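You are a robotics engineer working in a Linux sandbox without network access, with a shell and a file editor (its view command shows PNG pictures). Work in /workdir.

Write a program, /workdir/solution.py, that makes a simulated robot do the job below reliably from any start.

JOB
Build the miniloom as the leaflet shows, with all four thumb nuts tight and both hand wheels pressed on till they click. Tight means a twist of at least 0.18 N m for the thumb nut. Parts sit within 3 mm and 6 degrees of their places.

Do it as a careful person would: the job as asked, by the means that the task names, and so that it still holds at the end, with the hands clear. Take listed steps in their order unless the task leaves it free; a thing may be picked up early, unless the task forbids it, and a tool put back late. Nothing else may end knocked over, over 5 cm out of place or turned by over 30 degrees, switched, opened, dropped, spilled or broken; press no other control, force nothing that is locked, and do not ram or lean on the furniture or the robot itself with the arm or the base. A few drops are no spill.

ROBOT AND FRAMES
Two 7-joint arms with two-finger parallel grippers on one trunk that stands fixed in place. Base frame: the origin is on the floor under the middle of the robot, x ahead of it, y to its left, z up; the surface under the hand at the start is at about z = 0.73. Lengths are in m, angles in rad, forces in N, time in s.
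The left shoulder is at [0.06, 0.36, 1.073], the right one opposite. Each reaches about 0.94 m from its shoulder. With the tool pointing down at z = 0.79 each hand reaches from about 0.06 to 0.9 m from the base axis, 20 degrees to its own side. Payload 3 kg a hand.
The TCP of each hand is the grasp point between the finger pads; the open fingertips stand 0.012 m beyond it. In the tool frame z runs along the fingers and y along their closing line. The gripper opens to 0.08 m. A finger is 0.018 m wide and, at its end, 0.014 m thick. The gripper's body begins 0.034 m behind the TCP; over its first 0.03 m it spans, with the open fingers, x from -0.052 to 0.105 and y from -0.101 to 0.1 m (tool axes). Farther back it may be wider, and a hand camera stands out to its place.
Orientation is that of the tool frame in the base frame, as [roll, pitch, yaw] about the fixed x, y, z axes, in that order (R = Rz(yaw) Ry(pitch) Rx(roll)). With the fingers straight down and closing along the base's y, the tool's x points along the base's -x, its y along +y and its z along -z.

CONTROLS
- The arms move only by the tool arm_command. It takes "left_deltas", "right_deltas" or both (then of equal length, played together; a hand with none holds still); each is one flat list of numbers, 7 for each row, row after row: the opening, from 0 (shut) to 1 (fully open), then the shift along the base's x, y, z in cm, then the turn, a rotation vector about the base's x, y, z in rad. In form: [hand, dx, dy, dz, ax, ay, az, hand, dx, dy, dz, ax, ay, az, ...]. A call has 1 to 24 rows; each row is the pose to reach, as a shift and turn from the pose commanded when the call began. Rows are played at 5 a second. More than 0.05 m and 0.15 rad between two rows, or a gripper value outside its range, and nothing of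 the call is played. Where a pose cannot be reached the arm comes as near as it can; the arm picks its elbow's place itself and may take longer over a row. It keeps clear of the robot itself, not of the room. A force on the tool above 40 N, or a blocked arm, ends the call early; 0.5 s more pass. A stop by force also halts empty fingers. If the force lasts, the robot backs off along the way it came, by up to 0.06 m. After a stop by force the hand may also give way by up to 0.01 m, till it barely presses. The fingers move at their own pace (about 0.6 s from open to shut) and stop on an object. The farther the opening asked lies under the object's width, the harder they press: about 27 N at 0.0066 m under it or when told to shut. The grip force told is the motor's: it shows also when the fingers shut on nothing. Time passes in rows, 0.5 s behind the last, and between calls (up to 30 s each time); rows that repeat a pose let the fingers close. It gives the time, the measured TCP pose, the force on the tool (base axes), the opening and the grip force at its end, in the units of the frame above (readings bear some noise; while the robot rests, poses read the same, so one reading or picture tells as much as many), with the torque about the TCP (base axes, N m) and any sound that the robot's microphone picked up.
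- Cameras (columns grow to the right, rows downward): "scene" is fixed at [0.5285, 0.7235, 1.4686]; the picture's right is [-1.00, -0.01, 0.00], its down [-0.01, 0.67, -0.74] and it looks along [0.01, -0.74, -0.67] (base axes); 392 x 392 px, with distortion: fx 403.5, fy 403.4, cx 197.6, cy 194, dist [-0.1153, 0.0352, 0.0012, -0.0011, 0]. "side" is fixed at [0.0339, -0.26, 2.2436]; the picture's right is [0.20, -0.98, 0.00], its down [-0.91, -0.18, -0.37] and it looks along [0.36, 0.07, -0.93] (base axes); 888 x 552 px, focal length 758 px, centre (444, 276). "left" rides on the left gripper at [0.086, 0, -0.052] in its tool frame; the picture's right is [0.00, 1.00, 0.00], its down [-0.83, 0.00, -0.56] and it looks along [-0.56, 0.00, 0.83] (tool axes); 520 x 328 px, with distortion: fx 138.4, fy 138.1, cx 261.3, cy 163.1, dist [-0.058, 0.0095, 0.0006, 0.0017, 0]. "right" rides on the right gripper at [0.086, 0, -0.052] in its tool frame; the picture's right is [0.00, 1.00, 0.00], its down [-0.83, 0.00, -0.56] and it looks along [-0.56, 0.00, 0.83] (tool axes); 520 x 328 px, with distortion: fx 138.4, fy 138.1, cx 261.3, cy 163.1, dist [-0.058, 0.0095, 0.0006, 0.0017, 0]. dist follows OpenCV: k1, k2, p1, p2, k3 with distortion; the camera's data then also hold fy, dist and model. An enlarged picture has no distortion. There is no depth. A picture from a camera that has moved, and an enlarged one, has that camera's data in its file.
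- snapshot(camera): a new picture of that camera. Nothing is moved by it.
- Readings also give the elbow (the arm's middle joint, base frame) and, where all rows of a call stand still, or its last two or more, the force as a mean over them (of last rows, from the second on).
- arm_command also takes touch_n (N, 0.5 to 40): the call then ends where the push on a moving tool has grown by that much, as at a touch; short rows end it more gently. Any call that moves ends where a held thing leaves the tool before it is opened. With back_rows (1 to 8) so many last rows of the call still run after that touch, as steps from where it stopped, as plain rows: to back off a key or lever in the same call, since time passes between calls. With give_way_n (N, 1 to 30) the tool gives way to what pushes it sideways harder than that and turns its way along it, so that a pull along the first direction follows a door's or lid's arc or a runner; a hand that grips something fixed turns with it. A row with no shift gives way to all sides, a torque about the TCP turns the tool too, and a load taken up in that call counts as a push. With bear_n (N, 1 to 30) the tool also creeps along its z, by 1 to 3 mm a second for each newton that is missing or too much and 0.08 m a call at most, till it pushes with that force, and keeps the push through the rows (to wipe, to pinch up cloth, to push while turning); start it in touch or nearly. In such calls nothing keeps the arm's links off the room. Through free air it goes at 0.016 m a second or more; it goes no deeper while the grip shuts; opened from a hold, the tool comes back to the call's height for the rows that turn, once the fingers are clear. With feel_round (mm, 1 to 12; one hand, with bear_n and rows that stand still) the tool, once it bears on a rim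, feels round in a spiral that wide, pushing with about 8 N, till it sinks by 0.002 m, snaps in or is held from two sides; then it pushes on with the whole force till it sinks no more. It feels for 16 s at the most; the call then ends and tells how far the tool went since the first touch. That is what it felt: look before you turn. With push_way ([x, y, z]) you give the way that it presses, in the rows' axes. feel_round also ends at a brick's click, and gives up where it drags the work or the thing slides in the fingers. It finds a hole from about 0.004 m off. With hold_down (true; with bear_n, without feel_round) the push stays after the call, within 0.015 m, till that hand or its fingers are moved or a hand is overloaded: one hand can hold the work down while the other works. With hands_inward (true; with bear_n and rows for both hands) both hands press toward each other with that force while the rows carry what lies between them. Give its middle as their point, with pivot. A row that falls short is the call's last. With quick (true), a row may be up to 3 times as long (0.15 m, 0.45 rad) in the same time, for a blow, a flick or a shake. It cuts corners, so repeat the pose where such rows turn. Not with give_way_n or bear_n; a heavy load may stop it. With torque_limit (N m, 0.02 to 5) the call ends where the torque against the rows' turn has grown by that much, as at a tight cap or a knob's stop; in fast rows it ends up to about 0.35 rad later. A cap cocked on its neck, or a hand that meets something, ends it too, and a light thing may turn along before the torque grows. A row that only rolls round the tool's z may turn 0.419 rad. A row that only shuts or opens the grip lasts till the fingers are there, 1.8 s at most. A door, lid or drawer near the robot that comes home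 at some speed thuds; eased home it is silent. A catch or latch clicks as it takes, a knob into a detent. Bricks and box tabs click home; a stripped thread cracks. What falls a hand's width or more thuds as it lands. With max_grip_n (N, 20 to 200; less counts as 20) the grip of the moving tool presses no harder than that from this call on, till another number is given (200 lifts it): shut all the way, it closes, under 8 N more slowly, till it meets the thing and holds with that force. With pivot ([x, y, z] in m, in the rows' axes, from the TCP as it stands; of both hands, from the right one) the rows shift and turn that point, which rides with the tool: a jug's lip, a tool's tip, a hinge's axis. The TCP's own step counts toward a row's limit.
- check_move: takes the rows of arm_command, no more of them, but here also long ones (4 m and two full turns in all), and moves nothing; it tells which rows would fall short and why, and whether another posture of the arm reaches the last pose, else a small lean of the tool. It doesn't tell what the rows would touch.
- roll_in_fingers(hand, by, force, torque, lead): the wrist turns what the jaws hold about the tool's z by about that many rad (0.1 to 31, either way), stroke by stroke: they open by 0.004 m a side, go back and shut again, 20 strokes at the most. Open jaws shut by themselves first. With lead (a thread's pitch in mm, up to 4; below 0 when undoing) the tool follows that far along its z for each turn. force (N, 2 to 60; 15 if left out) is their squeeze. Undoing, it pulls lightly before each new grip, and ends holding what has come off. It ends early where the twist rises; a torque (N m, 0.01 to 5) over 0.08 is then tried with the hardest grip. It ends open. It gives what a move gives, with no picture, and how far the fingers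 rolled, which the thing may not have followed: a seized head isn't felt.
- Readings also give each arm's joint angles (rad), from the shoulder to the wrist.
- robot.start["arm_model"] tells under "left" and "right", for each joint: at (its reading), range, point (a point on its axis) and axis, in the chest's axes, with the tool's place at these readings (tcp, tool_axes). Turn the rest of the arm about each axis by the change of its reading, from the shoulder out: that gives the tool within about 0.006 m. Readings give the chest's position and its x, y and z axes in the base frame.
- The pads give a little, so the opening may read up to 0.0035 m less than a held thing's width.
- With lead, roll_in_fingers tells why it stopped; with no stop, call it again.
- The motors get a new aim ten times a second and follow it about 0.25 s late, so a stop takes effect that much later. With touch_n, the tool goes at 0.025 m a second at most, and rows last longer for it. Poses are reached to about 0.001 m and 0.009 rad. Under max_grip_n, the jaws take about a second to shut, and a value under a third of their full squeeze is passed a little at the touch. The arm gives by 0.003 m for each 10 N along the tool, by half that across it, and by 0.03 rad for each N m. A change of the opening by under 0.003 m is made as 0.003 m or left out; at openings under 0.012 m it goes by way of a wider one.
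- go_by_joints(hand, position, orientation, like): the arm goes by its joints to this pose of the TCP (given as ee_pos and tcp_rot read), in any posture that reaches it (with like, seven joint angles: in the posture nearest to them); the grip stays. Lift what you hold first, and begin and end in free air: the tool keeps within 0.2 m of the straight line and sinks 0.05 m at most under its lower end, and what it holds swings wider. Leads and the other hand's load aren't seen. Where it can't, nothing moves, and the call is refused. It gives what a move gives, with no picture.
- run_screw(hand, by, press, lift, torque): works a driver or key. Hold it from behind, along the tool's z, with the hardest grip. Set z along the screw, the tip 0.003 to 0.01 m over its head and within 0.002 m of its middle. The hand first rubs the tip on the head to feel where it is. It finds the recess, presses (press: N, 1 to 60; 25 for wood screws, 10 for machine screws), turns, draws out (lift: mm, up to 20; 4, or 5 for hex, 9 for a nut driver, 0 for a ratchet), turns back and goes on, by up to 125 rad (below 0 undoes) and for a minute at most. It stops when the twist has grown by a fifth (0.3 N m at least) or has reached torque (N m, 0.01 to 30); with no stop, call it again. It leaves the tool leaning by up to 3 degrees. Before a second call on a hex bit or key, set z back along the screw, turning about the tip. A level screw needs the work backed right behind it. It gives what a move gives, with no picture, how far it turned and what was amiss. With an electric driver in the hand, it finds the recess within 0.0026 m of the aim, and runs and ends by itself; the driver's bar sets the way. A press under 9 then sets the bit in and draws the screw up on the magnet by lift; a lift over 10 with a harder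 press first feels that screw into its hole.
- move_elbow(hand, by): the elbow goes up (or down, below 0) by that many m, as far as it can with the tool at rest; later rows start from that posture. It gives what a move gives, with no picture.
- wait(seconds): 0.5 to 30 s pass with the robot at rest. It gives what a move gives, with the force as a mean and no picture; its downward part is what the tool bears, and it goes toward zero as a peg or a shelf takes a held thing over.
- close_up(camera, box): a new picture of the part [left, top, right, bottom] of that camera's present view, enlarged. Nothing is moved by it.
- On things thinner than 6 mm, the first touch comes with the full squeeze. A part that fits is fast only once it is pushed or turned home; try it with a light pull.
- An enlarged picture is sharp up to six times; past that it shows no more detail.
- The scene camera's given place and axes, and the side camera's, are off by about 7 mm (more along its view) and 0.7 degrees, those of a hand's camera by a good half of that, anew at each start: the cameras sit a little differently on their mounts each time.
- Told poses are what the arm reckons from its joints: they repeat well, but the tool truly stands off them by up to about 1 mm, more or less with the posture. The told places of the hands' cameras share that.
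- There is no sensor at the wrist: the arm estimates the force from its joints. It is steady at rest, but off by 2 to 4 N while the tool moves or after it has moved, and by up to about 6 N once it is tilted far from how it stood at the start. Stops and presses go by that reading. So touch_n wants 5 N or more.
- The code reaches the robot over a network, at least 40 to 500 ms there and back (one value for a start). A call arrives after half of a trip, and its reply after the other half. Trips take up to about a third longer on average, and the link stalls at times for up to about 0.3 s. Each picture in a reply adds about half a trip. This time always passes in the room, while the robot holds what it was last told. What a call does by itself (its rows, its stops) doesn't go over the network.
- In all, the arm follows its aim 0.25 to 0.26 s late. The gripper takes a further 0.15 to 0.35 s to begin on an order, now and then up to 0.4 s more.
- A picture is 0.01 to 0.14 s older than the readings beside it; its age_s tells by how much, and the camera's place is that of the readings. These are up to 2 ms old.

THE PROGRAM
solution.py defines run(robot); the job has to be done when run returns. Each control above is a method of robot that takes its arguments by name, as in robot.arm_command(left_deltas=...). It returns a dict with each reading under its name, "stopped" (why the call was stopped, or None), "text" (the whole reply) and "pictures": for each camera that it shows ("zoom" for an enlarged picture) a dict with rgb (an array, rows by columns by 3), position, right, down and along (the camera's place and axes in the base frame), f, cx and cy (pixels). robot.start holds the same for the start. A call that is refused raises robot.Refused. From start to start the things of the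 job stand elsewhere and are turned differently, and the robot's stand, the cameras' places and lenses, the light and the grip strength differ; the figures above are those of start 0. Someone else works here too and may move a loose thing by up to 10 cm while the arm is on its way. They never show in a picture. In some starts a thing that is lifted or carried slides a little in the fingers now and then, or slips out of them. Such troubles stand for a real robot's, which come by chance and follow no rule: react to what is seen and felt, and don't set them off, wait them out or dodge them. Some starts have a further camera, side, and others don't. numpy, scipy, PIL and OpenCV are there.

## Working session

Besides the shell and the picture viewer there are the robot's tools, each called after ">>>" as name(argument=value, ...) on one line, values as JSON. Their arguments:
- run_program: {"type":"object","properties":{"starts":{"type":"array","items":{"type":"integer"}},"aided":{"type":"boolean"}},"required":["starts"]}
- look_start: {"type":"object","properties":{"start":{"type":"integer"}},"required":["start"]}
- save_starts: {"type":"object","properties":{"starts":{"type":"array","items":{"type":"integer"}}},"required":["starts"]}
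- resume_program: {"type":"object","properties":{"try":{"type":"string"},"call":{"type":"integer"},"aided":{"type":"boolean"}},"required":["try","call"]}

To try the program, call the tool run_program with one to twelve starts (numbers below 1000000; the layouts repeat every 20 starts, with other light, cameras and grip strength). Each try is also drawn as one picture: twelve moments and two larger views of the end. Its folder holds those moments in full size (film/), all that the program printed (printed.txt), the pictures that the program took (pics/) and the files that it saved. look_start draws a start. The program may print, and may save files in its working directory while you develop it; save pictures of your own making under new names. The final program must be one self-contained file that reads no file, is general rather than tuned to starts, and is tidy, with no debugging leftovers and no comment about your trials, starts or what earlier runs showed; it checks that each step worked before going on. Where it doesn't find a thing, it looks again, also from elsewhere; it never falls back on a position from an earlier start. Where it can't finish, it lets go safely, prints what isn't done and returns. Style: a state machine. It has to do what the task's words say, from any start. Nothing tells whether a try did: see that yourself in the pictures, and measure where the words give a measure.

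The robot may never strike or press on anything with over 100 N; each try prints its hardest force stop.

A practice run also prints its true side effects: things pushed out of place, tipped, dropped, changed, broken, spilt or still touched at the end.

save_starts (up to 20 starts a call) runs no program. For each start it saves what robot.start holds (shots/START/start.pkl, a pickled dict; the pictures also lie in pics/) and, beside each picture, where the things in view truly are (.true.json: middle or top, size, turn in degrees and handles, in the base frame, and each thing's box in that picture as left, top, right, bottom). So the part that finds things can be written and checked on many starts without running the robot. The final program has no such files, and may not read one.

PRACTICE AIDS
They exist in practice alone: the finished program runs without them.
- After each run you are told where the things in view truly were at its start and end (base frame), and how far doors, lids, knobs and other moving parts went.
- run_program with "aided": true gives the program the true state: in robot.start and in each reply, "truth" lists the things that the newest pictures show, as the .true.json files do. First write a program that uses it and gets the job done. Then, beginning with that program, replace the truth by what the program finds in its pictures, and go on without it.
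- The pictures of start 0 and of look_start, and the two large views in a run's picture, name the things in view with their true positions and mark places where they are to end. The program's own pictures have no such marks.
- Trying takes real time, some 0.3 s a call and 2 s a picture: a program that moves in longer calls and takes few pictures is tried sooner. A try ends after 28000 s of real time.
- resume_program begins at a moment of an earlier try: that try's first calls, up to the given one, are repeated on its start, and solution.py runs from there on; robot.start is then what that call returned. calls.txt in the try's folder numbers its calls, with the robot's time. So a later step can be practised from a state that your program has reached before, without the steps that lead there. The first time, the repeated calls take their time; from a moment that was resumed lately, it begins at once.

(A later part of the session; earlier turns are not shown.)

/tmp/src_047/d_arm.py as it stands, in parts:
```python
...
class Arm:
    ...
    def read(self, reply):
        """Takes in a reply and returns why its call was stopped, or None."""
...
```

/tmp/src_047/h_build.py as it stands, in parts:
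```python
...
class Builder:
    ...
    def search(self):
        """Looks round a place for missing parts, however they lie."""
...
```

View /tmp/m1.png

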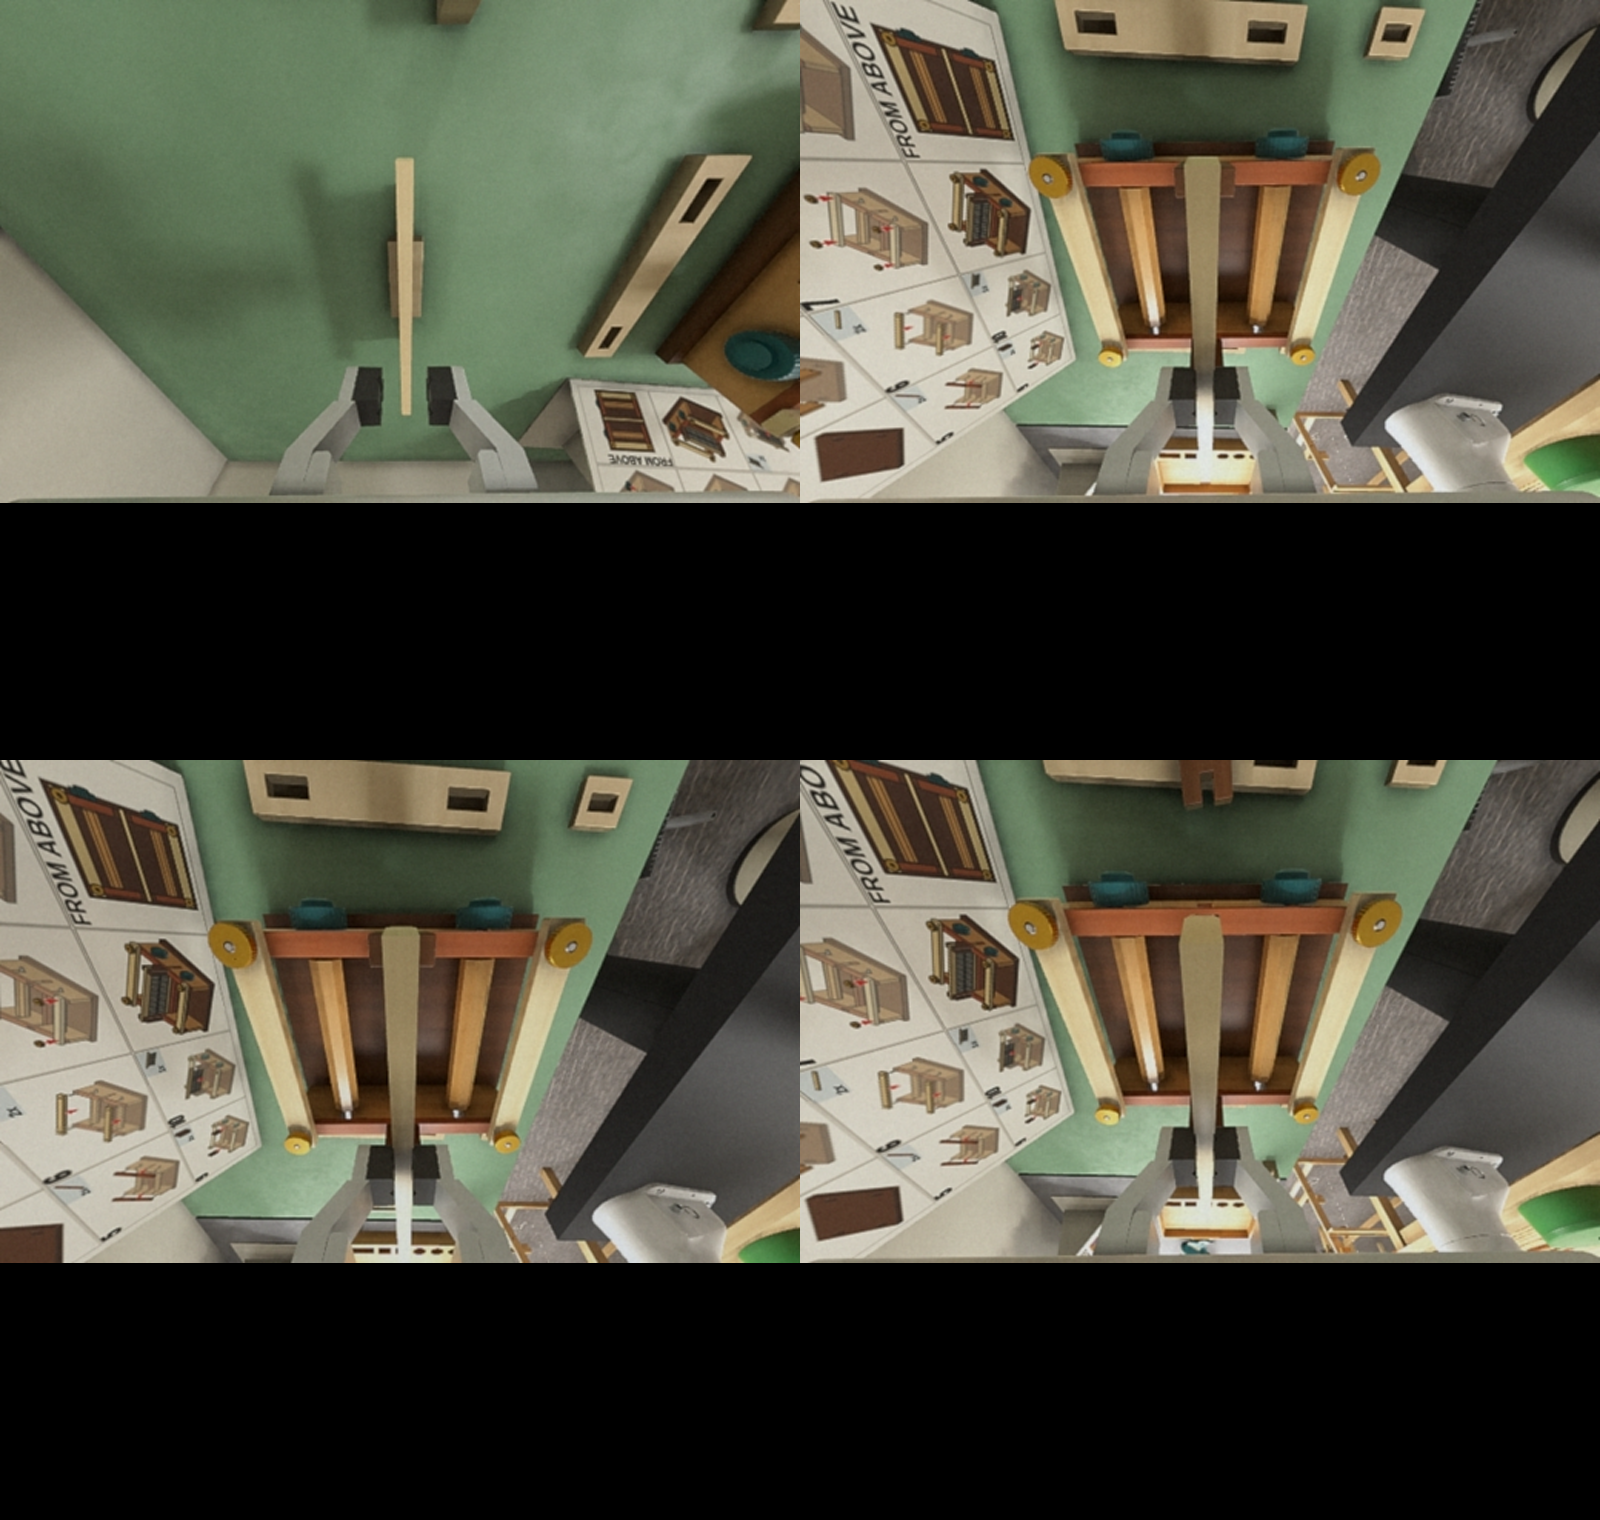

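```bash
cd /workdir; cat x_dev.py | head -120; cat lg.sh; ls runs/046_start500 | head -20; grep -n "heddle" runs/046_start500/printed.txt | tail -20 | cut -c1-220
```

```text
# ======== dev hooks
import pickle,time,zlib,base64
DEV={'calls':0,'n':0,'t':time.time(),'reply':{}}
def r1(x,n=1): return np.round(np.asarray(x,float),n).tolist()
class Spy:
    def __init__(s,r): s._r=r; s.start=r.start; s.Refused=r.Refused
    def __getattr__(s,n):
        def f(**k):
            DEV['calls']+=1; r=getattr(s._r,n)(**k)
            if n in('close_up','snapshot'): DEV['meta']={a:b for a,b in list(r['pictures'].values())[-1].items() if a!='rgb'}; DEV['meta']['truth']=r.get('truth')
            if 'time_s' in r: DEV['reply']=r
            if r.get('stopped'): log('   stop:',r['stopped'][:110])
            if 'feel_round' in k: log('   feel:',' | '.join(l for l in r['text'].split('\n') if not l.startswith(('left','right_','time_s','chest','right joints')))[:400])
            if r.get('stopped') and DEV['B'].held is not None: log('      at',r1((np.array(r[DEV['B'].arm.hand+'_ee_pos'])-DEV['B'].goal()[:3,3])*1e3))
            if 'out of reach' in r['text']: log('   reach:',[l for l in r['text'].split('\n') if 'out of reach' in l][0][:250])
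            if n=='check_move' and 'fall short' in r['text']: log('   check:',r['text'][:260])
            for l in r['text'].split('\n'):
                if any(w in l for w in ('sound','click','thud','crack','hear')): log('   heard:',l[:200])
            return r
        return f
LOG=open('log.txt','w')
def log(*a): print(*a,file=LOG,flush=True)
def draw(name,views,bodies,others=()):
    ims=[]
    for v in views:
        s=min(780/v.rgb.shape[1],492/v.rgb.shape[0]); im=cv2.resize(v.rgb[...,::-1].astype(np.uint8),None,fx=s,fy=s,interpolation=cv2.INTER_CUBIC)
        bl=v.blockers; v.blockers=bl[:2]; bs=bl[2:]+bodies
        for i,(sh,T) in enumerate(bs):
            e=Edges(v,sh,T,[b for k,b in enumerate(bs) if k!=i]+list(others))
            for p,o in zip(v.project(carry(T,sh.points[e.index]))[0],e.outline): cv2.circle(im,tuple(int(x) for x in ((p+.5)*s-.5)*16),14,((255,0,255) if i==0 else (255,0,0)) if o else (255,255,0),-1,cv2.LINE_AA,4)
        v.blockers=bl; c=np.zeros((492,780,3),np.uint8); c[:im.shape[0],:im.shape[1]]=im[:492,:780]; ims.append(c)
    cv2.imwrite(f"o{DEV['calls']:03d}_{name}.jpg",np.hstack(ims))
_locate,_fit_held,_fit_loom,_step=Scene.locate,fit_held,fit_loom,Builder.step
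def locate(S,kind,frame,spread):
    x=_locate(S,kind,frame,spread)
    if DEV['state'] in('inspect','check'):
        log('   locate',kind,r1([x.sure,x.fit.quality,x.support],2),r1(step_between(frame,x.frame)*1e3)); draw(kind,S.views[:2],[(SHAPES[kind],x.frame)],S.known)
    return x
Scene.locate=locate; _bo=Scene.best_of
def bo(S,kind,frames,upright):
    x=_bo(S,kind,frames,upright)
    if x and x.sure>.4 and DEV['B'].job:
        log('   cand',kind,upright,r1([x.sure,x.fit.quality,x.support],2),r1(x.frame[:3,3]*1e3,0),r1(x.frame[2,:3],2))
        if x.sure>LIKELY: draw('found_'+kind,S.nearest(x.frame[:3,3])[:2],[(SHAPES[kind],x.frame)],S.known)
    return x
Scene.best_of=bo
def fit_held(part,held,tool,views,others):
    F=_fit_held(part,held,tool,views,others); log('   held',r1([F.quality,F.weakest],2),F.count,r1(step_between(held,F.frame)*1e3)); return F
def fit_loom(bench,views,spread,plate):
    F=_fit_loom(bench,views,spread,plate); log('   loom',r1([F.quality,F.weakest],2),F.count,r1(step_between(bench.origin,F.frame)*1e3))
    draw('loom',views[-2:],[(bench.plate.shape,F.frame)]+[(p.shape,F.frame@p.seat) for p in bench.fitted]); return F
class Pk(pickle.Pickler):
    def persistent_id(s,o):
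        if isinstance(o,Spy): return ('robot',)
        if isinstance(o,type) and globals().get(o.__name__) is o and o.__name__!='Rotation': return ('class',o.__name__)
        if isinstance(o,Shape) and o in SHAPES.values(): return ('shape',next(k for k,v in SHAPES.items() if v is o))
        if isinstance(o,np.ndarray) and o.size>20000: return ('zeros',o.shape)
def unpk(f,robot):
    class U(pickle.Unpickler):
        def persistent_load(s,p): return robot if p[0]=='robot' else globals()[p[1]] if p[0]=='class' else SHAPES[p[1]] if p[0]=='shape' else np.zeros(p[1],np.float32)
    return U(f).load()
def dstep(B,state):
    n=state.__name__; DEV['B']=B; DEV['state']=n; j=B.job; x=''
    if j:
        for st in (j.source,j.target,(j.sequel or j).target): st.__dict__.pop('crowd',None)
    with open(f"s{DEV['calls']:03d}.pkl",'wb') as f: Pk(f).dump((B,n))
    if n=='approach':
        g=j.grasp.tool; x=f"== {j.hand} {j.kind} mid {inverse(g)[0,3]*1e3:.0f} pitch {np.degrees(np.arcsin(g[2,0])):.0f} cost {j.cost:.1f} from {r1((j.part.centre-B.bench.origin[:3,3])*1e3,0)} to {r1((j.target.frame[:3,3]-B.bench.origin[:3,3])*1e3,0)} {'HANDOVER' if j.sequel else 'ASIDE' if j.target.seat is None else ''}"
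    elif B.held is not None and n not in('lift','carry','recover','withdraw'): x=f"short {B.shortfall():.1f} err {r1(step_between(B.goal(B.shortfall()),B.arm.pose)*1e3)} F {r1(B.arm.force)} w {B.arm.width*1e3:.1f}"
    if n in('screw','regrip','release') and j.kind=='nut': x+=f" h {B.height:.1f} proofs {B.proofs} roll {B.arm.roll:.1f} gf {DEV['reply'][B.arm.hand+'_gripper_force']}"
    if n in('inspect','insert','thread','recover') and hasattr(B.arm,'joints'): x+=f" q {r1(B.arm.joints)}"
    log(f"{DEV['calls']} t{DEV['reply'].get('time_s',0):.0f} r{time.time()-DEV['t']:.0f} {n}",x)
    if STOP(B,n): return None
    def guarded():
        try: return state()
        except MISRECKONINGS:
            import traceback; log('   CRASH',traceback.format_exc()); print('CRASH'); raise
    guarded.__name__=n
    out=_step(B,state if n=='finish' else guarded)
    if n in('survey','search'): log('   MISSING',[k for k in SEATS if B.bench.unfound(k)],len(B.leads))
    return out
Builder.step=dstep
_look=Arm.look
def look(a,*p,**k):
    v=_look(a,*p,**k)
    with open('looks.pkl','ab') as f: pickle.dump((DEV['calls'],DEV['meta'],a.mount,a.pose,a.width),f)
    return v
Arm.look=look
def STOP(B,n): return False
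RESUME=None
def EXP(B,n): return getattr(B,n)
def run(robot):
    robot=Spy(robot)
    if RESUME is None: return Builder(robot).run()
    import io
    B,n=unpk(io.BytesIO(zlib.decompress(base64.b64decode(RESUME[1]))),robot); DEV['calls']=RESUME[0]; DEV['B']=B
    state=EXP(B,n)
    while state: state=B.step(state)
def st(B,tag='',a=None):
    r=DEV['reply']; a=a or B.arm; print(tag,f"t{r['time_s']:.0f} r{time.time()-DEV['t']:.0f} short {B.shortfall():.1f} err {r1(step_between(B.goal(B.shortfall()),B.arm.pose)*1e3)} F {r1(a.force)} T {r[a.hand+'_wrist_torque']} w {a.width*1e3:.1f}")
def txt(): t=DEV['reply']['text']; print('  >>',' | '.join(l for l in t.split('\n') if not l.startswith(('left_','right_','time_s','chest','Waits')))[:700])
#!/bin/bash
# lg.sh RUN [from] [to]: condensed log
cd /workdir/runs/$1* ; awk -v a=${2:-0} -v b=${3:-9999} '/^[0-9]/{c=$1} c>=a&&c<=b' log.txt | grep -vE '^[0-9]+ t[0-9]+ r[0-9]+ (plan|grasp|lift|carry|inspect|check|sight|align) ' | sed -E 's/-?0\.0([],])/0\1/g; s/\.0([],])/\1/g; s/, / /g; s/the force on the tool changed by as much.*/touch/' | cut -c1-${W:-170}
calls.txt
film.png
log.txt
looks.pkl
o060_frame.jpg
o067_loom.jpg
o069_loom.jpg
o074_frame.jpg
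o074_loom.jpg
o078_frame.jpg
o097_found_frame.jpg
o097_loom.jpg
o105_frame.jpg
o112_loom.jpg
o114_loom.jpg
o119_frame.jpg
o119_loom.jpg
o125_stretcher.jpg
o134_loom.jpg
o136_loom.jpg
```

```bash
cd /workdir; cat src/g_find.py
```

```text
# ---------------------------------------------------------------- finding things

SURE, LIKELY, DOUBTFUL = 0.75, 0.62, 0.4
FAINT_EDGES = 0.09


def redness(view, points):
    """The red tint at the points (the table has none), and whether the view takes them in."""
    pixels, inside = view.project(points)
    return sample(view.tint[..., 0], pixels.reshape(len(points), -1, 2)).reshape(inside.shape), inside


def find_leaflet(views, origin):
    """The leaflet behind the plate, by the outline of its foot against the table."""
    def band(inset):
        foot = [(inset, y, 0) for y in np.linspace(-190, 190, 12)]
        return np.array(foot + [(0.42 * z, s * (210 - inset), z) for s in BOTH for z in range(15, 90, 15)]) * MM

    places = np.mgrid[0.16:0.27:0.005, -0.2:0.2:0.007, 0:1].reshape(3, -1).T + origin[:3, 3] - PLATE * MM * Z
    rated = []
    for yaw in range(-9, 10):
        score = 0
        for view, sign in itertools.product(views, BOTH):
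            red, inside = redness(view, places[:, None] + carry(at(0, 0, 0, yaw), band(6 * sign)))
            score = score + sign * (np.sign(red - 0.13) * inside).sum(1)
        rated.append((score.max(), pose(places[score.argmax()]) @ at(0, 0, 0, yaw)))
    return Body('leaflet', max(rated, key=lambda pair: pair[0])[1])


def density(tint, kind):
    """How usual the tints are for a kind of thing. All but the table may glare."""
    def hump(name):
        centre, spread = np.float32(COLOURS.get(name, COLOURS['other']))
        return (1 + (((tint - centre) / spread) ** 2).sum(-1) / 4) ** -3.5 / spread.prod()

    return hump('table') if kind == 'table' else hump(kind.split()[-1]) + 0.03 * hump('glare')


class Backdrop:
    """What a view shows of the known bodies: for each pixel their height, and how usual its colour is for them."""

    def __init__(self, view, bodies):
        self.view = view
        self.height, self.usual = np.zeros(view.rgb.shape[:2], np.float32), density(view.tint, 'other')
        for shape, frame in view.blockers:
            self.height = np.maximum(self.height, view.heights(shape, frame))
        for body in bodies:
            self.add(body)

    def add(self, body):
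        heights = self.view.heights(*body)
        nearer = heights > self.height
        self.height[nearer], self.usual[nearer] = heights[nearer], density(self.view.tint[nearer], body.kind)

    def evidence(self, kind, pixels=...):
        """From -1 to 1: how much better the pixels' colours suit a part of this kind than what is known."""
        own = density(self.view.tint[pixels], kind)
        usual = self.usual[pixels] + 0.15 * density(self.view.tint[pixels], 'other')
        return (own - usual) / (own + usual)


class Volume:
    """The evidence for a kind of part in a grid of cells over the table, and a search for the poses that suit it."""

    CELL = 2.5 * MM

    def __init__(self, kind, backdrops, low, high, upright):
        self.shape, self.corner, self.upright = SHAPES[kind], np.r_[low, TABLE_Z - 2 * self.CELL], upright
        height = np.ptp(self.shape.corners[:, 2]) if upright else 0.17
        size = np.int32(np.r_[np.subtract(high, low), height + 6 * self.CELL] / self.CELL)
        total, count = np.zeros((2, *size[::-1]), np.float32)
        for backdrop in backdrops:
            view, evidence = backdrop.view, backdrop.evidence(kind)
            layers = np.dstack([np.minimum(evidence, 2 * evidence), 2 - backdrop.height])
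            lens = np.vstack([np.c_[np.diag(view.focal), view.centre], Z]) @ view.camera[:3, :3].T
            for level in range(size[2]):
                origin = self.corner + level * self.CELL * Z
                seen = cv2.warpPerspective(layers, lens @ np.c_[self.CELL * X, self.CELL * Y, origin - view.eye],
                                           size[:2].tolist(), flags=cv2.WARP_INVERSE_MAP | cv2.INTER_NEAREST)
                shown = 2 - seen[..., 1] < origin[2]
                total[level] += seen[..., 0] * shown
                count[level] += shown
        self.cells = np.where(count > 0, np.maximum(total / (count + 0.3), -1), np.float32(-0.5)).T
        self.random = np.random.default_rng(0)
        margin = 7 * MM
        points = self.random.uniform(self.shape.corners.min(0) - margin, self.shape.corners.max(0) + margin, (3000, 3))
        depth = self.shape.distance(points)
        self.inside, self.shell = points[depth < 0][:100], points[(depth > 3 * MM) & (depth < margin)][:100]

    def index(self, points):
        cells = np.clip(np.round((points - self.corner) / self.CELL), 0, np.subtract(self.cells.shape, 1))
        return tuple(np.moveaxis(cells.astype(int), -1, 0))

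    def points_from(self, evidence):
        return self.corner + self.CELL * np.argwhere(self.cells >= evidence)

    def score(self, rotations, places):
        inside, shell = (self.cells[self.index(points @ rotations.swapaxes(1, 2) + places[:, None])].mean(1)
                         for points in (self.inside, self.shell))
        return inside - 0.5 * shell

    def climb(self, likely):
        """Random poses on the likely points, the best of them improved step by step: (score, pose), best first."""
        random, upright = self.random, self.upright
        draws, kept = (4000, 60) if upright else (10000, 150)
        lies = Rotation.create_group('O').as_matrix()[random.integers(24, size=draws)]
        rotations = turn(np.outer(random.uniform(0, 2 * np.pi, draws), Z))
        if not upright:
            rotations = turn(random.normal(0, 0.5, (draws, 3)) * random.random((draws, 1))) @ rotations @ lies
        places = random.choice(likely, draws) - (rotations @ random.choice(self.inside, draws)[..., None])[..., 0]
        if upright:
            places[:, 2] = TABLE_Z - self.shape.corners[:, 2].min()
        scores = self.score(rotations, places)
        best = np.argsort(-scores)[:kept]
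        scores, rotations, places = scores[best], rotations[best], places[best]
        middle, spread = self.inside.mean(0), self.inside.var(0)
        for stride in np.geomspace(6, 0.7, 60 if upright else 200) * MM:
            shifts, turns = random.normal(0, stride, (2, kept, 3)) * (random.random((2, kept, 3)) < 0.6)
            if upright:
                shifts[:, 2] = turns[:, :2] = 0
            turned = rotations @ turn(0.7 * turns / np.sqrt(spread.sum() - spread))
            moved = places + shifts + (rotations - turned) @ middle
            tried = self.score(turned, moved)
            better = tried > scores
            scores[better], rotations[better], places[better] = tried[better], turned[better], moved[better]
        return [(scores[i], pose(places[i], rotations[i])) for i in np.argsort(-scores)]

    def candidates(self):
        """A few unlike poses at the likeliest place, which is then struck out."""
        likely = self.points_from(min(0.5 * self.cells.max(), self.cells.max()))
        climbed, frames = self.climb(likely), []
        if not self.upright:
            nearest = np.argsort(self.shape.distance(carry(inverse(climbed[0][1]), likely)))[:20 * len(self.shape.skin)]
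            climbed = sorted(climbed + self.climb(likely[nearest]), key=lambda pair: -pair[0])
        middle = carry(climbed[0][1], self.inside.mean(0))
        for score, frame in climbed:
            near = length(carry(frame, self.inside.mean(0)) - middle) < 0.03
            if score > max(climbed[0][0] - 0.3, 0.3) and near and all(
                    np.abs(frame[:3, 2] - other[:3, 2]).max() > 0.3 or abs(frame[:3, 0] @ other[:3, 0]) < 0.95
                    or length(frame[:3, 3] - other[:3, 3]) > 7 * MM for other in frames):
                frames.append(frame)
        likely = self.points_from(0.01)
        self.cells[self.index(likely[self.shape.distance(carry(inverse(climbed[0][1]), likely)) < 6 * MM])] = 0
        return frames[:4 if self.upright else 12]


class Sighting:
    """A part's pose as the pictures give it, and how sure that is (about 0 to 1)."""

    def __init__(self, found, support, allowance):
        self.frame, self.fit, self.support = found.frame, found, support
        self.sure = 0.5 * found.quality + 0.25 * found.weakest + 0.25 * support + allowance


class Scene:
    """Some views, and the bodies in them that are already known."""

    def __init__(self, views, table, known):
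        self.views, self.known = views, list(known)
        self.backdrops = [Backdrop(view, [table] + self.known) for view in views]

    def add(self, body):
        self.known.append(body)
        for backdrop in self.backdrops:
            backdrop.add(body)

    def nearest(self, point):
        return sorted(self.views, key=lambda view: length(view.eye - point) - view.project(point)[1])[:4]

    def support(self, kind, frame):
        """The mean evidence of the pixels that a part would take up."""
        views = self.nearest(frame[:3, 3])
        evidence = np.concatenate([backdrop.evidence(kind, backdrop.view.heights(SHAPES[kind], frame) > backdrop.height)
                                   for backdrop in self.backdrops if backdrop.view in views])
        return evidence.sum() / (len(evidence) + 100)

    def locate(self, kind, frame, spread):
        """Fits a part near `frame`, within `spread` mm. If it lies level, or is seen from one side only,
        just its place and turn on the table are fitted."""
        planar = np.abs(frame[2, :3]).max() > 0.9999 or len(self.views) < 3
        axes = np.eye(3) if planar else frame[:3, :3]
        reach = np.ptp(carry(frame, SHAPES[kind].corners) @ axes, axis=0) / 2
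        swing = np.degrees(1.5 * spread * MM / np.sqrt(reach @ reach - reach ** 2))
        freedom = np.r_[spread, spread, spread, swing] * ((1, 1, 0.1, 1e-3, 1e-3, 1) if planar else 1)
        found = fit([(SHAPES[kind], ALONE)], frame, self.nearest(frame[:3, 3]), self.known, freedom,
                    np.geomspace(0.8 * spread, 1.5, 5 if planar else 8), axes, slack=0.6 if len(self.views) < 3 else 1.2)
        collar_up = kind == 'nut' and found.frame[2, 2] < -0.9
        return Sighting(found, self.support(kind, found.frame), FAINT_EDGES * collar_up)

    def at_rest(self, kind, frame, spread):
        """A sighting near `frame`, laid flat if it nearly is. It is the less sure the more it floats or sinks in."""
        sighting = self.locate(kind, frame, spread)
        flat = settled(kind, sighting.frame)
        if length(flat[2] - sighting.frame[2]) > 0.03 or abs(flat[2, 3] - sighting.frame[2, 3]) > MM:
            sighting = self.locate(kind, flat, 3)
        sighting.frame = settled(kind, sighting.frame)
        skin = Body(kind, sighting.frame).skin
        gaps = [max(body.shape.distance(carry(inverse(body.frame), skin)).min(), 0) for body in self.known]
        sighting.sure -= np.clip(0.05 * (abs(min(gaps + [skin[:, 2].min() - TABLE_Z])) / MM - 1.5), 0, 0.3)
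        return sighting

    def tip_shows(self, frame):
        """The evidence for bright metal, and for its outline, where a beam in this pose has its long tip."""
        outline = fit([(BEAM_TIP, ALONE)], frame, self.nearest(frame[:3, 3]),
                      self.known + [(SHAPES['beam'], frame @ at(0, 0, 0, 180))], (1, 1, 0.5, 0.1, 0.1, 0.1), (1.5, 1))
        points, evidence = carry(frame, np.outer([103, 105, 107], X * MM)), []
        for backdrop in self.backdrops:
            pixels, inside = backdrop.view.project(points)
            if backdrop.view in self.nearest(frame[:3, 3]) and inside.all():
                pixels = tuple(np.int32(np.round(pixels)).T[::-1])
                if (backdrop.height[pixels] < points[:, 2]).all():
                    evidence.append(backdrop.evidence('rail', pixels).mean())
        return outline.quality + 0.5 * np.median(evidence or 0)

    def right_way_round(self, kind, sighting):
        """The sighting, or a surer one with the part turned over where it lies."""
        frame, shape = sighting.frame, SHAPES[kind]
        if kind == 'beam':
            return self.at_rest(kind, max((frame, frame @ at(0, 0, 0, 180)), key=self.tip_shows), 4)
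        if on_peg(kind, frame):
            return sighting if frame[1, 0] < 0 else self.at_rest(kind, frame @ at(4, 0, 0, 180), 4)
        middle, rivals = pose(shape.skin.mean(0)), []
        for rotation in (X / 2,) if kind in ('keeper', 'rail') else (X, Y, Z):
            turned = frame @ middle @ pose(rotation=turn(np.pi * rotation)) @ inverse(middle)
            rise = carry(frame, shape.corners)[:, 2].min() - carry(turned, shape.corners)[:, 2].min()
            rivals.append(self.at_rest(kind, shifted(turned, rise * Z), 5))
        rival = max(rivals, key=lambda other: other.sure)
        return rival if rival.sure > sighting.sure + 0.015 else sighting

    def best_of(self, kind, frames, upright):
        """The surest sighting from any of these poses that does not run into a known body, or None."""
        def surest(sightings):
            return max((sighting for sighting in sightings if not overlaps(Body(kind, sighting.frame), self.known)),
                       key=lambda sighting: sighting.sure, default=None)

        best = surest(self.at_rest(kind, frame, 7) for frame in frames)
        if best and np.abs(best.frame[2, :3]).max() < 0.999:
            best = surest([best, self.at_rest(kind, laid_flat(kind, best.frame), 5)])
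        return self.right_way_round(kind, best) if best and (kind in ('beam', 'wheel') or not upright) else best


def find_parts(bench, views, low, high, guesses, upright):
    """Adds to the bench the missing parts that the views show at the guessed poses or within the bounds,
    the large and the clear ones first. Returns the places that are worth a closer look."""
    scene, leads = Scene(views, bench.table, bench.bodies()), {}
    low, high = np.maximum(low, bench.low - 0.03), np.minimum(high, bench.high + 0.06)

    def tries(kind):
        yield from ([frame] for other, frame in guesses if other == kind)
        volume = Volume(kind, scene.backdrops, low, high, upright)
        yield from (volume.candidates() for _ in range(bench.unfound(kind) + 3))

    for bar, kind in itertools.product((SURE, LIKELY), sorted(SEATS, key=lambda kind: -len(SHAPES[kind].skin))):
        for frames in tries(kind) if bench.unfound(kind) else ():
            sighting = scene.best_of(kind, frames, upright)
            if sighting and sighting.sure > bar:
                bench.loose.append(Body(kind, sighting.frame))
                scene.add(bench.loose[-1])
                if not bench.unfound(kind):
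                    break
            elif sighting and bar == LIKELY and sighting.sure > leads.get(kind, (DOUBTFUL,))[0]:
                leads[kind] = sighting.sure, sighting.frame[:3, 3]
    return [place for kind, (_, place) in leads.items() if bench.unfound(kind)]


def laid_level(kind, frame):
    """The pose tilted about the part's middle till a face is level, the angle of that tilt, and the gap to the table."""
    middle = pose(SHAPES[kind].skin.mean(0))
    face = np.argmax(np.abs(frame[2, :3]))
    tilt = Rotation.align_vectors([Z], [frame[:3, face] * np.sign(frame[2, face])])[0].as_rotvec()
    flat = nudged(frame @ middle, np.r_[0, 0, 0, tilt]) @ inverse(middle)
    return flat, length(tilt), carry(flat, SHAPES[kind].corners)[:, 2].min() - TABLE_Z


def settled(kind, frame):
    """The most nearly upright of the poses that look alike; one that all but lies flat is laid flat."""
    alike = {'keeper': 180, 'rail': 180, 'beam': 45, 'wheel': 1}.get(kind, 360)
    frame = max((frame @ pose(rotation=turn(X * np.radians(roll))) for roll in range(0, 360, alike)),
                key=lambda rolled: rolled[2, 2])
    (flat, tilt, gap), corners = laid_level(kind, frame), SHAPES[kind].corners
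    if gap < 1.5 * MM and (tilt < 0.3 or kind == 'beam'):
        return shifted(flat, -gap * Z)
    return flat if length(carry(flat, corners) - carry(frame, corners)).max() < 2 * MM else frame


def laid_flat(kind, frame):
    """The pose that a part takes if it drops onto the table without turning over."""
    flat, _, gap = laid_level(kind, frame)
    return settled(kind, shifted(flat, -gap * Z))


def fit_loom(bench, views, spread, plate):
    """Fits the plate together with the parts that sit firmly on it, from several starts if the first fits badly."""
    firm = [part for part in bench.fitted if part.kind in ('frame', 'keeper', 'block')]
    members = [(bench.plate.shape, ALONE)] + [(part.shape, part.seat) for part in firm]
    others = [body for body in bench.bodies(bench.plate, *firm) if length(body.centre - bench.plate.centre) < 0.22]

    def attempt(shift):
        start = shifted(plate, shift * MM)
        return fit(members, start, views, others, (spread, spread, 1, 0.2, 0.2, spread / 3),
                   np.geomspace(spread, 1, 6), expected=levelled(start))

    best = attempt(0 * X)
    if best.merit < 1.2:
        rival = max((attempt(far * way) for far in (6, -6, 13, -13) for way in (X, Y)), key=lambda found: found.merit)
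        best = rival if rival.merit > best.merit + 0.15 else best
    return best


def find_base(view, known):
    """The base plate as one view gives it, or None."""
    scene = Scene([view], Body('table', pose((0.47, 0.1, TABLE_Z))), known)
    frames = Volume('base', scene.backdrops, (0.2, -0.45), (0.9, 0.4), True).candidates()
    sighting = max((scene.locate('base', start, 20) for frame in frames for start in (frame, pose(frame[:3, 3]))),
                   key=lambda found: found.sure, default=None)
    if sighting is None or sighting.support < 0.4:
        return None
    return levelled(sighting.frame if sighting.frame[0, 0] > 0 else sighting.frame @ at(0, 0, 0, 180))


def levelled(plate):
    return pose((*plate[:2, 3], TABLE_Z + PLATE * MM), turn(Z * np.arctan2(plate[1, 0], plate[0, 0])))


def fit_held(part, held, tool, views, others):
    """Fits a part in the fingers; `held` is its pose in the tool's frame as last known. If that no longer matches,
    the ways it can slide between the pads are tried. A long part's slide also shows in how wide it looks."""
    def attempt(grip, slide, freedom, reaches, fine=False):
        start = grip @ pose(np.array([slide[0], 0, slide[1]]) * MM, turn(Y * np.radians(slide[2])))
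        return fit([(part.shape, held)], start, views, others, freedom, reaches, tool[:3, :3], fine=fine)

    def depth_change(found):
        return abs((found.frame - kept.frame)[:3, 3] @ unit(views[0].eye - tool[:3, 3])) / MM

    best = kept = attempt(tool, (0, 0, 0), (1.5, 0.7, 1, 0.3, 1, 0.4), (2.5, 2, 1.5, 1, 1))
    while best.merit < 1.5:
        slid = max((attempt(best.frame, slide, (4, 0.5, 3, 0.2, 4, 0.3), (4, 3, 2, 1.5, 1))
                    for slide in itertools.product((0, -6, 6), (0, -5, 7), (0, -5, 5, -11, 11))),
                   key=lambda found: found.merit - 0.02 * depth_change(found))
        if slid.merit < best.merit + 0.1:
            break
        best = slid
    doubt = length(step_between(kept.frame, best.frame)[3:]) + 0.05 * depth_change(best)
    best = best if best.merit > kept.merit + 0.1 + min(doubt, 0.35) else kept
    if part.kind in LONG_GRIPS:
        if kept.weakest < 0.35:
            slid = max((attempt(tool, (*far * held[:3:2, 0], 0), (4, 0.7, 2, 0.2, 2, 0.3), (4, 3, 2, 1.5, 1))
                        for far in range(-100, 101, 4)), key=lambda found: found.merit)
            best = slid if slid.merit > max(best.merit - 0.1, 1.45) else best
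        best = attempt(best.frame, (0, 0, 0), (3, 0.7, 3, 0.3, 4, 0.4), (1.5, 1, 1, 0.7, 0.7), True)
        change = step_between(ALONE, inverse(kept.frame) @ best.frame)
        best = best if (np.abs(change[::2]) > (1.5 * MM, 3 * MM, 0.025)).any() else kept
    best.frame = inverse(tool) @ best.frame @ held
    return best
```

```bash
cd /workdir; cat > /tmp/hs.py <<'E'
import glob,re,os
for d in sorted(glob.glob('runs/0[2-4]*')):
    f=d+'/log.txt'
    if not os.path.exists(f): continue
    L=open(f).read().split('\n')
    idx=[i for i,l in enumerate(L) if '== ' in l and ' heddle ' in l and 'ASIDE' not in l]
    if not idx: continue
    seg=L[idx[-1]:]
    feel=sum('feel:' in l for l in seg); retry=sum(re.search(r' retry ',l) is not None for l in seg)
    held=[re.search(r'\[(.*?)\] \d+ \[(.*)\]',l) for l in seg if l.startswith('   held')]
    hs=[ [float(x) for x in m.group(2).split(',')] for m in held if m]
    big=[(h[0],h[2],h[4]) for h in hs if abs(h[0])>1.4 or abs(h[4])>20 or abs(h[2])>2.5]
    print(d[5:],L[idx[-1]].split('==')[1].split('cost')[0].strip().replace('heddle ',''),'feel',feel,'retry',retry,big if big else '')
E
python3 /tmp/hs.py | cut -c1-200; cat src/c_vision.py | sed -n '/^def fit(/,/^def fit_mount/p'
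```

```text
024_start33 right mid -25 pitch 0 feel 0 retry 0 
024_start36 right mid -25 pitch 0 feel 0 retry 0 
024_start37 right mid -25 pitch 0 feel 1 retry 0 
024_start40 right mid -25 pitch 0 feel 0 retry 0 
024_start42 right mid -25 pitch 0 feel 1 retry 0 
024_start44 right mid -25 pitch 0 feel 0 retry 0 
027_start52 right mid -25 pitch 0 feel 0 retry 0 
027_start54 right mid -25 pitch 0 feel 4 retry 0 
027_start55 left mid -25 pitch 0 feel 3 retry 0 [(2.7, -9.3, -255.9)]
027_start57 right mid -25 pitch 0 feel 1 retry 0 
027_start58 right mid -25 pitch 0 feel 1 retry 0 
027_start59 right mid -94 pitch 0 feel 0 retry 0 [(1.6, -0.1, 3.7)]
027_start63 right mid 94 pitch 0 feel 1 retry 0 [(1.8, -0.1, 3.6)]
029_start60 right mid -25 pitch 0 feel 1 retry 0 [(-0.8, -0.1, 36.1)]
029_start62 right mid -25 pitch 0 feel 0 retry 0 
029_start64 right mid -25 pitch 0 feel 0 retry 0 
029_start65 right mid -25 pitch 0 feel 0 retry 0 
029_start66 right mid -25 pitch 0 feel 0 retry 0 
029_start68 right mid -25 pitch 0 feel 4 retry 0 [(0.7, 0.9, 62.5)]
029_start74 right mid -25 pitch 0 feel 2 retry 0 [(-0.7, 5.3, 97.4), (0.2, -0.7, -25.0), (-0.2, 2.8, 17.2)]
029_start77 right mid -45 pitch 0 feel 3 retry 0 [(6.2, -2.9, -32.9)]
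029_start78 right mid -25 pitch 0 feel 2 retry 0 
033_start101 right mid -25 pitch 0 feel 0 retry 0 
033_start109 right mid -25 pitch 0 feel 0 retry 0 
033_start110 right mid -25 pitch 0 feel 0 retry 0 
033_start111 right mid -25 pitch 0 feel 1 retry 0 [(0.1, -6.5, 83.8), (18.1, 1.5, -124.6), (6.5, -0.6, -12.5), (-0.7, 2.5, 28.9)]
033_start112 right mid -25 pitch 0 feel 0 retry 0 
033_start113 right mid -25 pitch 0 feel 0 retry 0 
033_start115 right mid -25 pitch 0 feel 1 retry 0 
033_start116 right mid -25 pitch 0 feel 0 retry 0 
033_start117 right mid -25 pitch 0 feel 0 retry 0 
033_start119 right mid -25 pitch 0 feel 0 retry 0 
034_start121 right mid -25 pitch 0 feel 0 retry 0 
034_start122 right mid -25 pitch 0 feel 0 retry 0 
034_start124 right mid -25 pitch 0 feel 0 retry 0 
034_start125 right mid -25 pitch 0 feel 0 retry 0 
034_start126 right mid -25 pitch 0 feel 2 retry 0 [(0.5, -1.5, -27.4)]
034_start127 right mid -25 pitch 0 feel 0 retry 0 
034_start128 right mid -25 pitch 0 feel 1 retry 0 
034_start131 right mid -25 pitch 0 feel 0 retry 0 [(0.9, 1.9, 62.1)]
034_start147 right mid -25 pitch 0 feel 1 retry 0 [(1.0, -4.6, -11.9), (2.1, -3.4, -37.2), (-0.7, -3.1, -84.0), (0.6, 5.5, -62.2)]
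035_start123 right mid -25 pitch 0 feel 1 retry 0 [(6.6, 4.2, 76.2), (0.3, -1.0, -37.5), (2.0, -3.7, -55.2)]
036_start129 right mid -25 pitch 0 feel 0 retry 0 
036_start130 right mid -25 pitch 0 feel 0 retry 0 [(-0.7, 1.7, 52.3)]
036_start132 right mid -25 pitch 0 feel 0 retry 0 
036_start133 right mid -25 pitch 0 feel 0 retry 0 [(0.6, 3.2, 84.6)]
036_start134 right mid -25 pitch 0 feel 0 retry 0 
036_start135 right mid -25 pitch 0 feel 0 retry 0 
036_start136 right mid -25 pitch 0 feel 0 retry 0 
036_start137 right mid -25 pitch 0 feel 0 retry 0 
036_start138 right mid -25 pitch 0 feel 0 retry 0 [(-1.7, 5.0, 97.3)]
036_start140 right mid -25 pitch 0 feel 0 retry 0 [(1.5, -4.3, -41.6)]
036_start163 right mid -25 pitch 0 feel 1 retry 0 
036_start183 right mid -25 pitch 0 feel 2 retry 0 
043_start303 right mid -25 pitch 0 feel 2 retry 0 
043_start308 right mid -25 pitch 0 feel 0 retry 0 [(2.0, -0.2, 3.1)]
043_start324 right mid -25 pitch 0 feel 0 retry 0 [(-0.3, 3.7, -2.3)]
043_start332 right mid -25 pitch 0 feel 2 retry 1 [(-0.2, -0.2, -50.0), (-0.9, -0.7, -34.6), (0.0, 2.0, -39.7)]
043_start366 right mid -25 pitch 0 feel 0 retry 0 
043_start374 right mid -25 pitch 0 feel 0 retry 0 
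043_start375 right mid -25 pitch 0 feel 0 retry 0 
043_start380 right mid -25 pitch 0 feel 0 retry 0 
043_start394 right mid -25 pitch 0 feel 1 retry 0 
043_start399 right mid -25 pitch 0 feel 0 retry 0 [(1.6, -0.1, 0.9)]
046_start500 right mid -25 pitch 0 feel 0 retry 0 
046_start501 right mid -25 pitch 0 feel 0 retry 0 
046_start502 right mid -25 pitch 0 feel 0 retry 0 
046_start504 right mid 89 pitch 0 feel 2 retry 0 
046_start505 right mid -25 pitch 0 feel 0 retry 0 
046_start506 right mid -25 pitch 0 feel 0 retry 0 
046_start508 right mid -25 pitch 0 feel 0 retry 0 
046_start509 right mid -25 pitch 0 feel 0 retry 0 
046_start510 right mid -25 pitch 0 feel 1 retry 0 
046_start513 right mid -25 pitch 0 feel 0 retry 0 
046_start515 right mid -94 pitch 0 feel 0 retry 0 
def fit(members, frame, views, others, freedom, reaches, axes=np.eye(3), expected=None, slack=0.6, fine=False):
    """Fits rigidly joined (shape, place) members to the views, starting at `frame`.
    `freedom` is the spread allowed (3 x mm, 3 x degrees, along `axes`) about `expected`;
    `reaches` are the search widths (mm), round by round; `slack` (mm) is how far off an edge still counts."""
    expected = frame if expected is None else expected
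    stiffness = 1 / np.r_[np.array(freedom[:3]) * MM, np.radians(freedom[3:])] ** 2
    both = np.kron(np.eye(2), axes)

    def gather():
        placed = [(shape, frame @ place) for shape, place in members]
        found = [(Edges(view, *placed[i], placed[:i] + placed[i + 1:] + list(others)), members[i][1])
                 for view in views for i in range(len(members))]
        return [(edges, place) for edges, place in found if len(edges.index)]

    seen, seen_at = gather(), frame
    for reach in reaches:
        if not seen:
            break
        points, across, miss, weight = (np.concatenate(column) for column in zip(
            *[edges.equations(frame @ place, reach * MM, fine) for edges, place in seen]))
        rows = np.hstack([across, np.cross(points - frame[:3, 3], across)]) @ both
        step = robust_step(rows, miss, 0.3 * weight, max(0.4 * reach, 0.5) * MM, stiffness,
                           step_between(expected, frame) @ both)
        frame = nudged(frame, both @ step)
        if length(step_between(seen_at, frame) * (1, 1, 1, 0.05, 0.05, 0.05)) > 3 * MM:
            seen, seen_at = gather(), frame
    return Fit(frame, [[column[edges.outline] for column in edges.match(frame @ place, (1.4 + slack) * MM)]
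                       for edges, place in seen], slack)


def fit_mount(views, plate):
```

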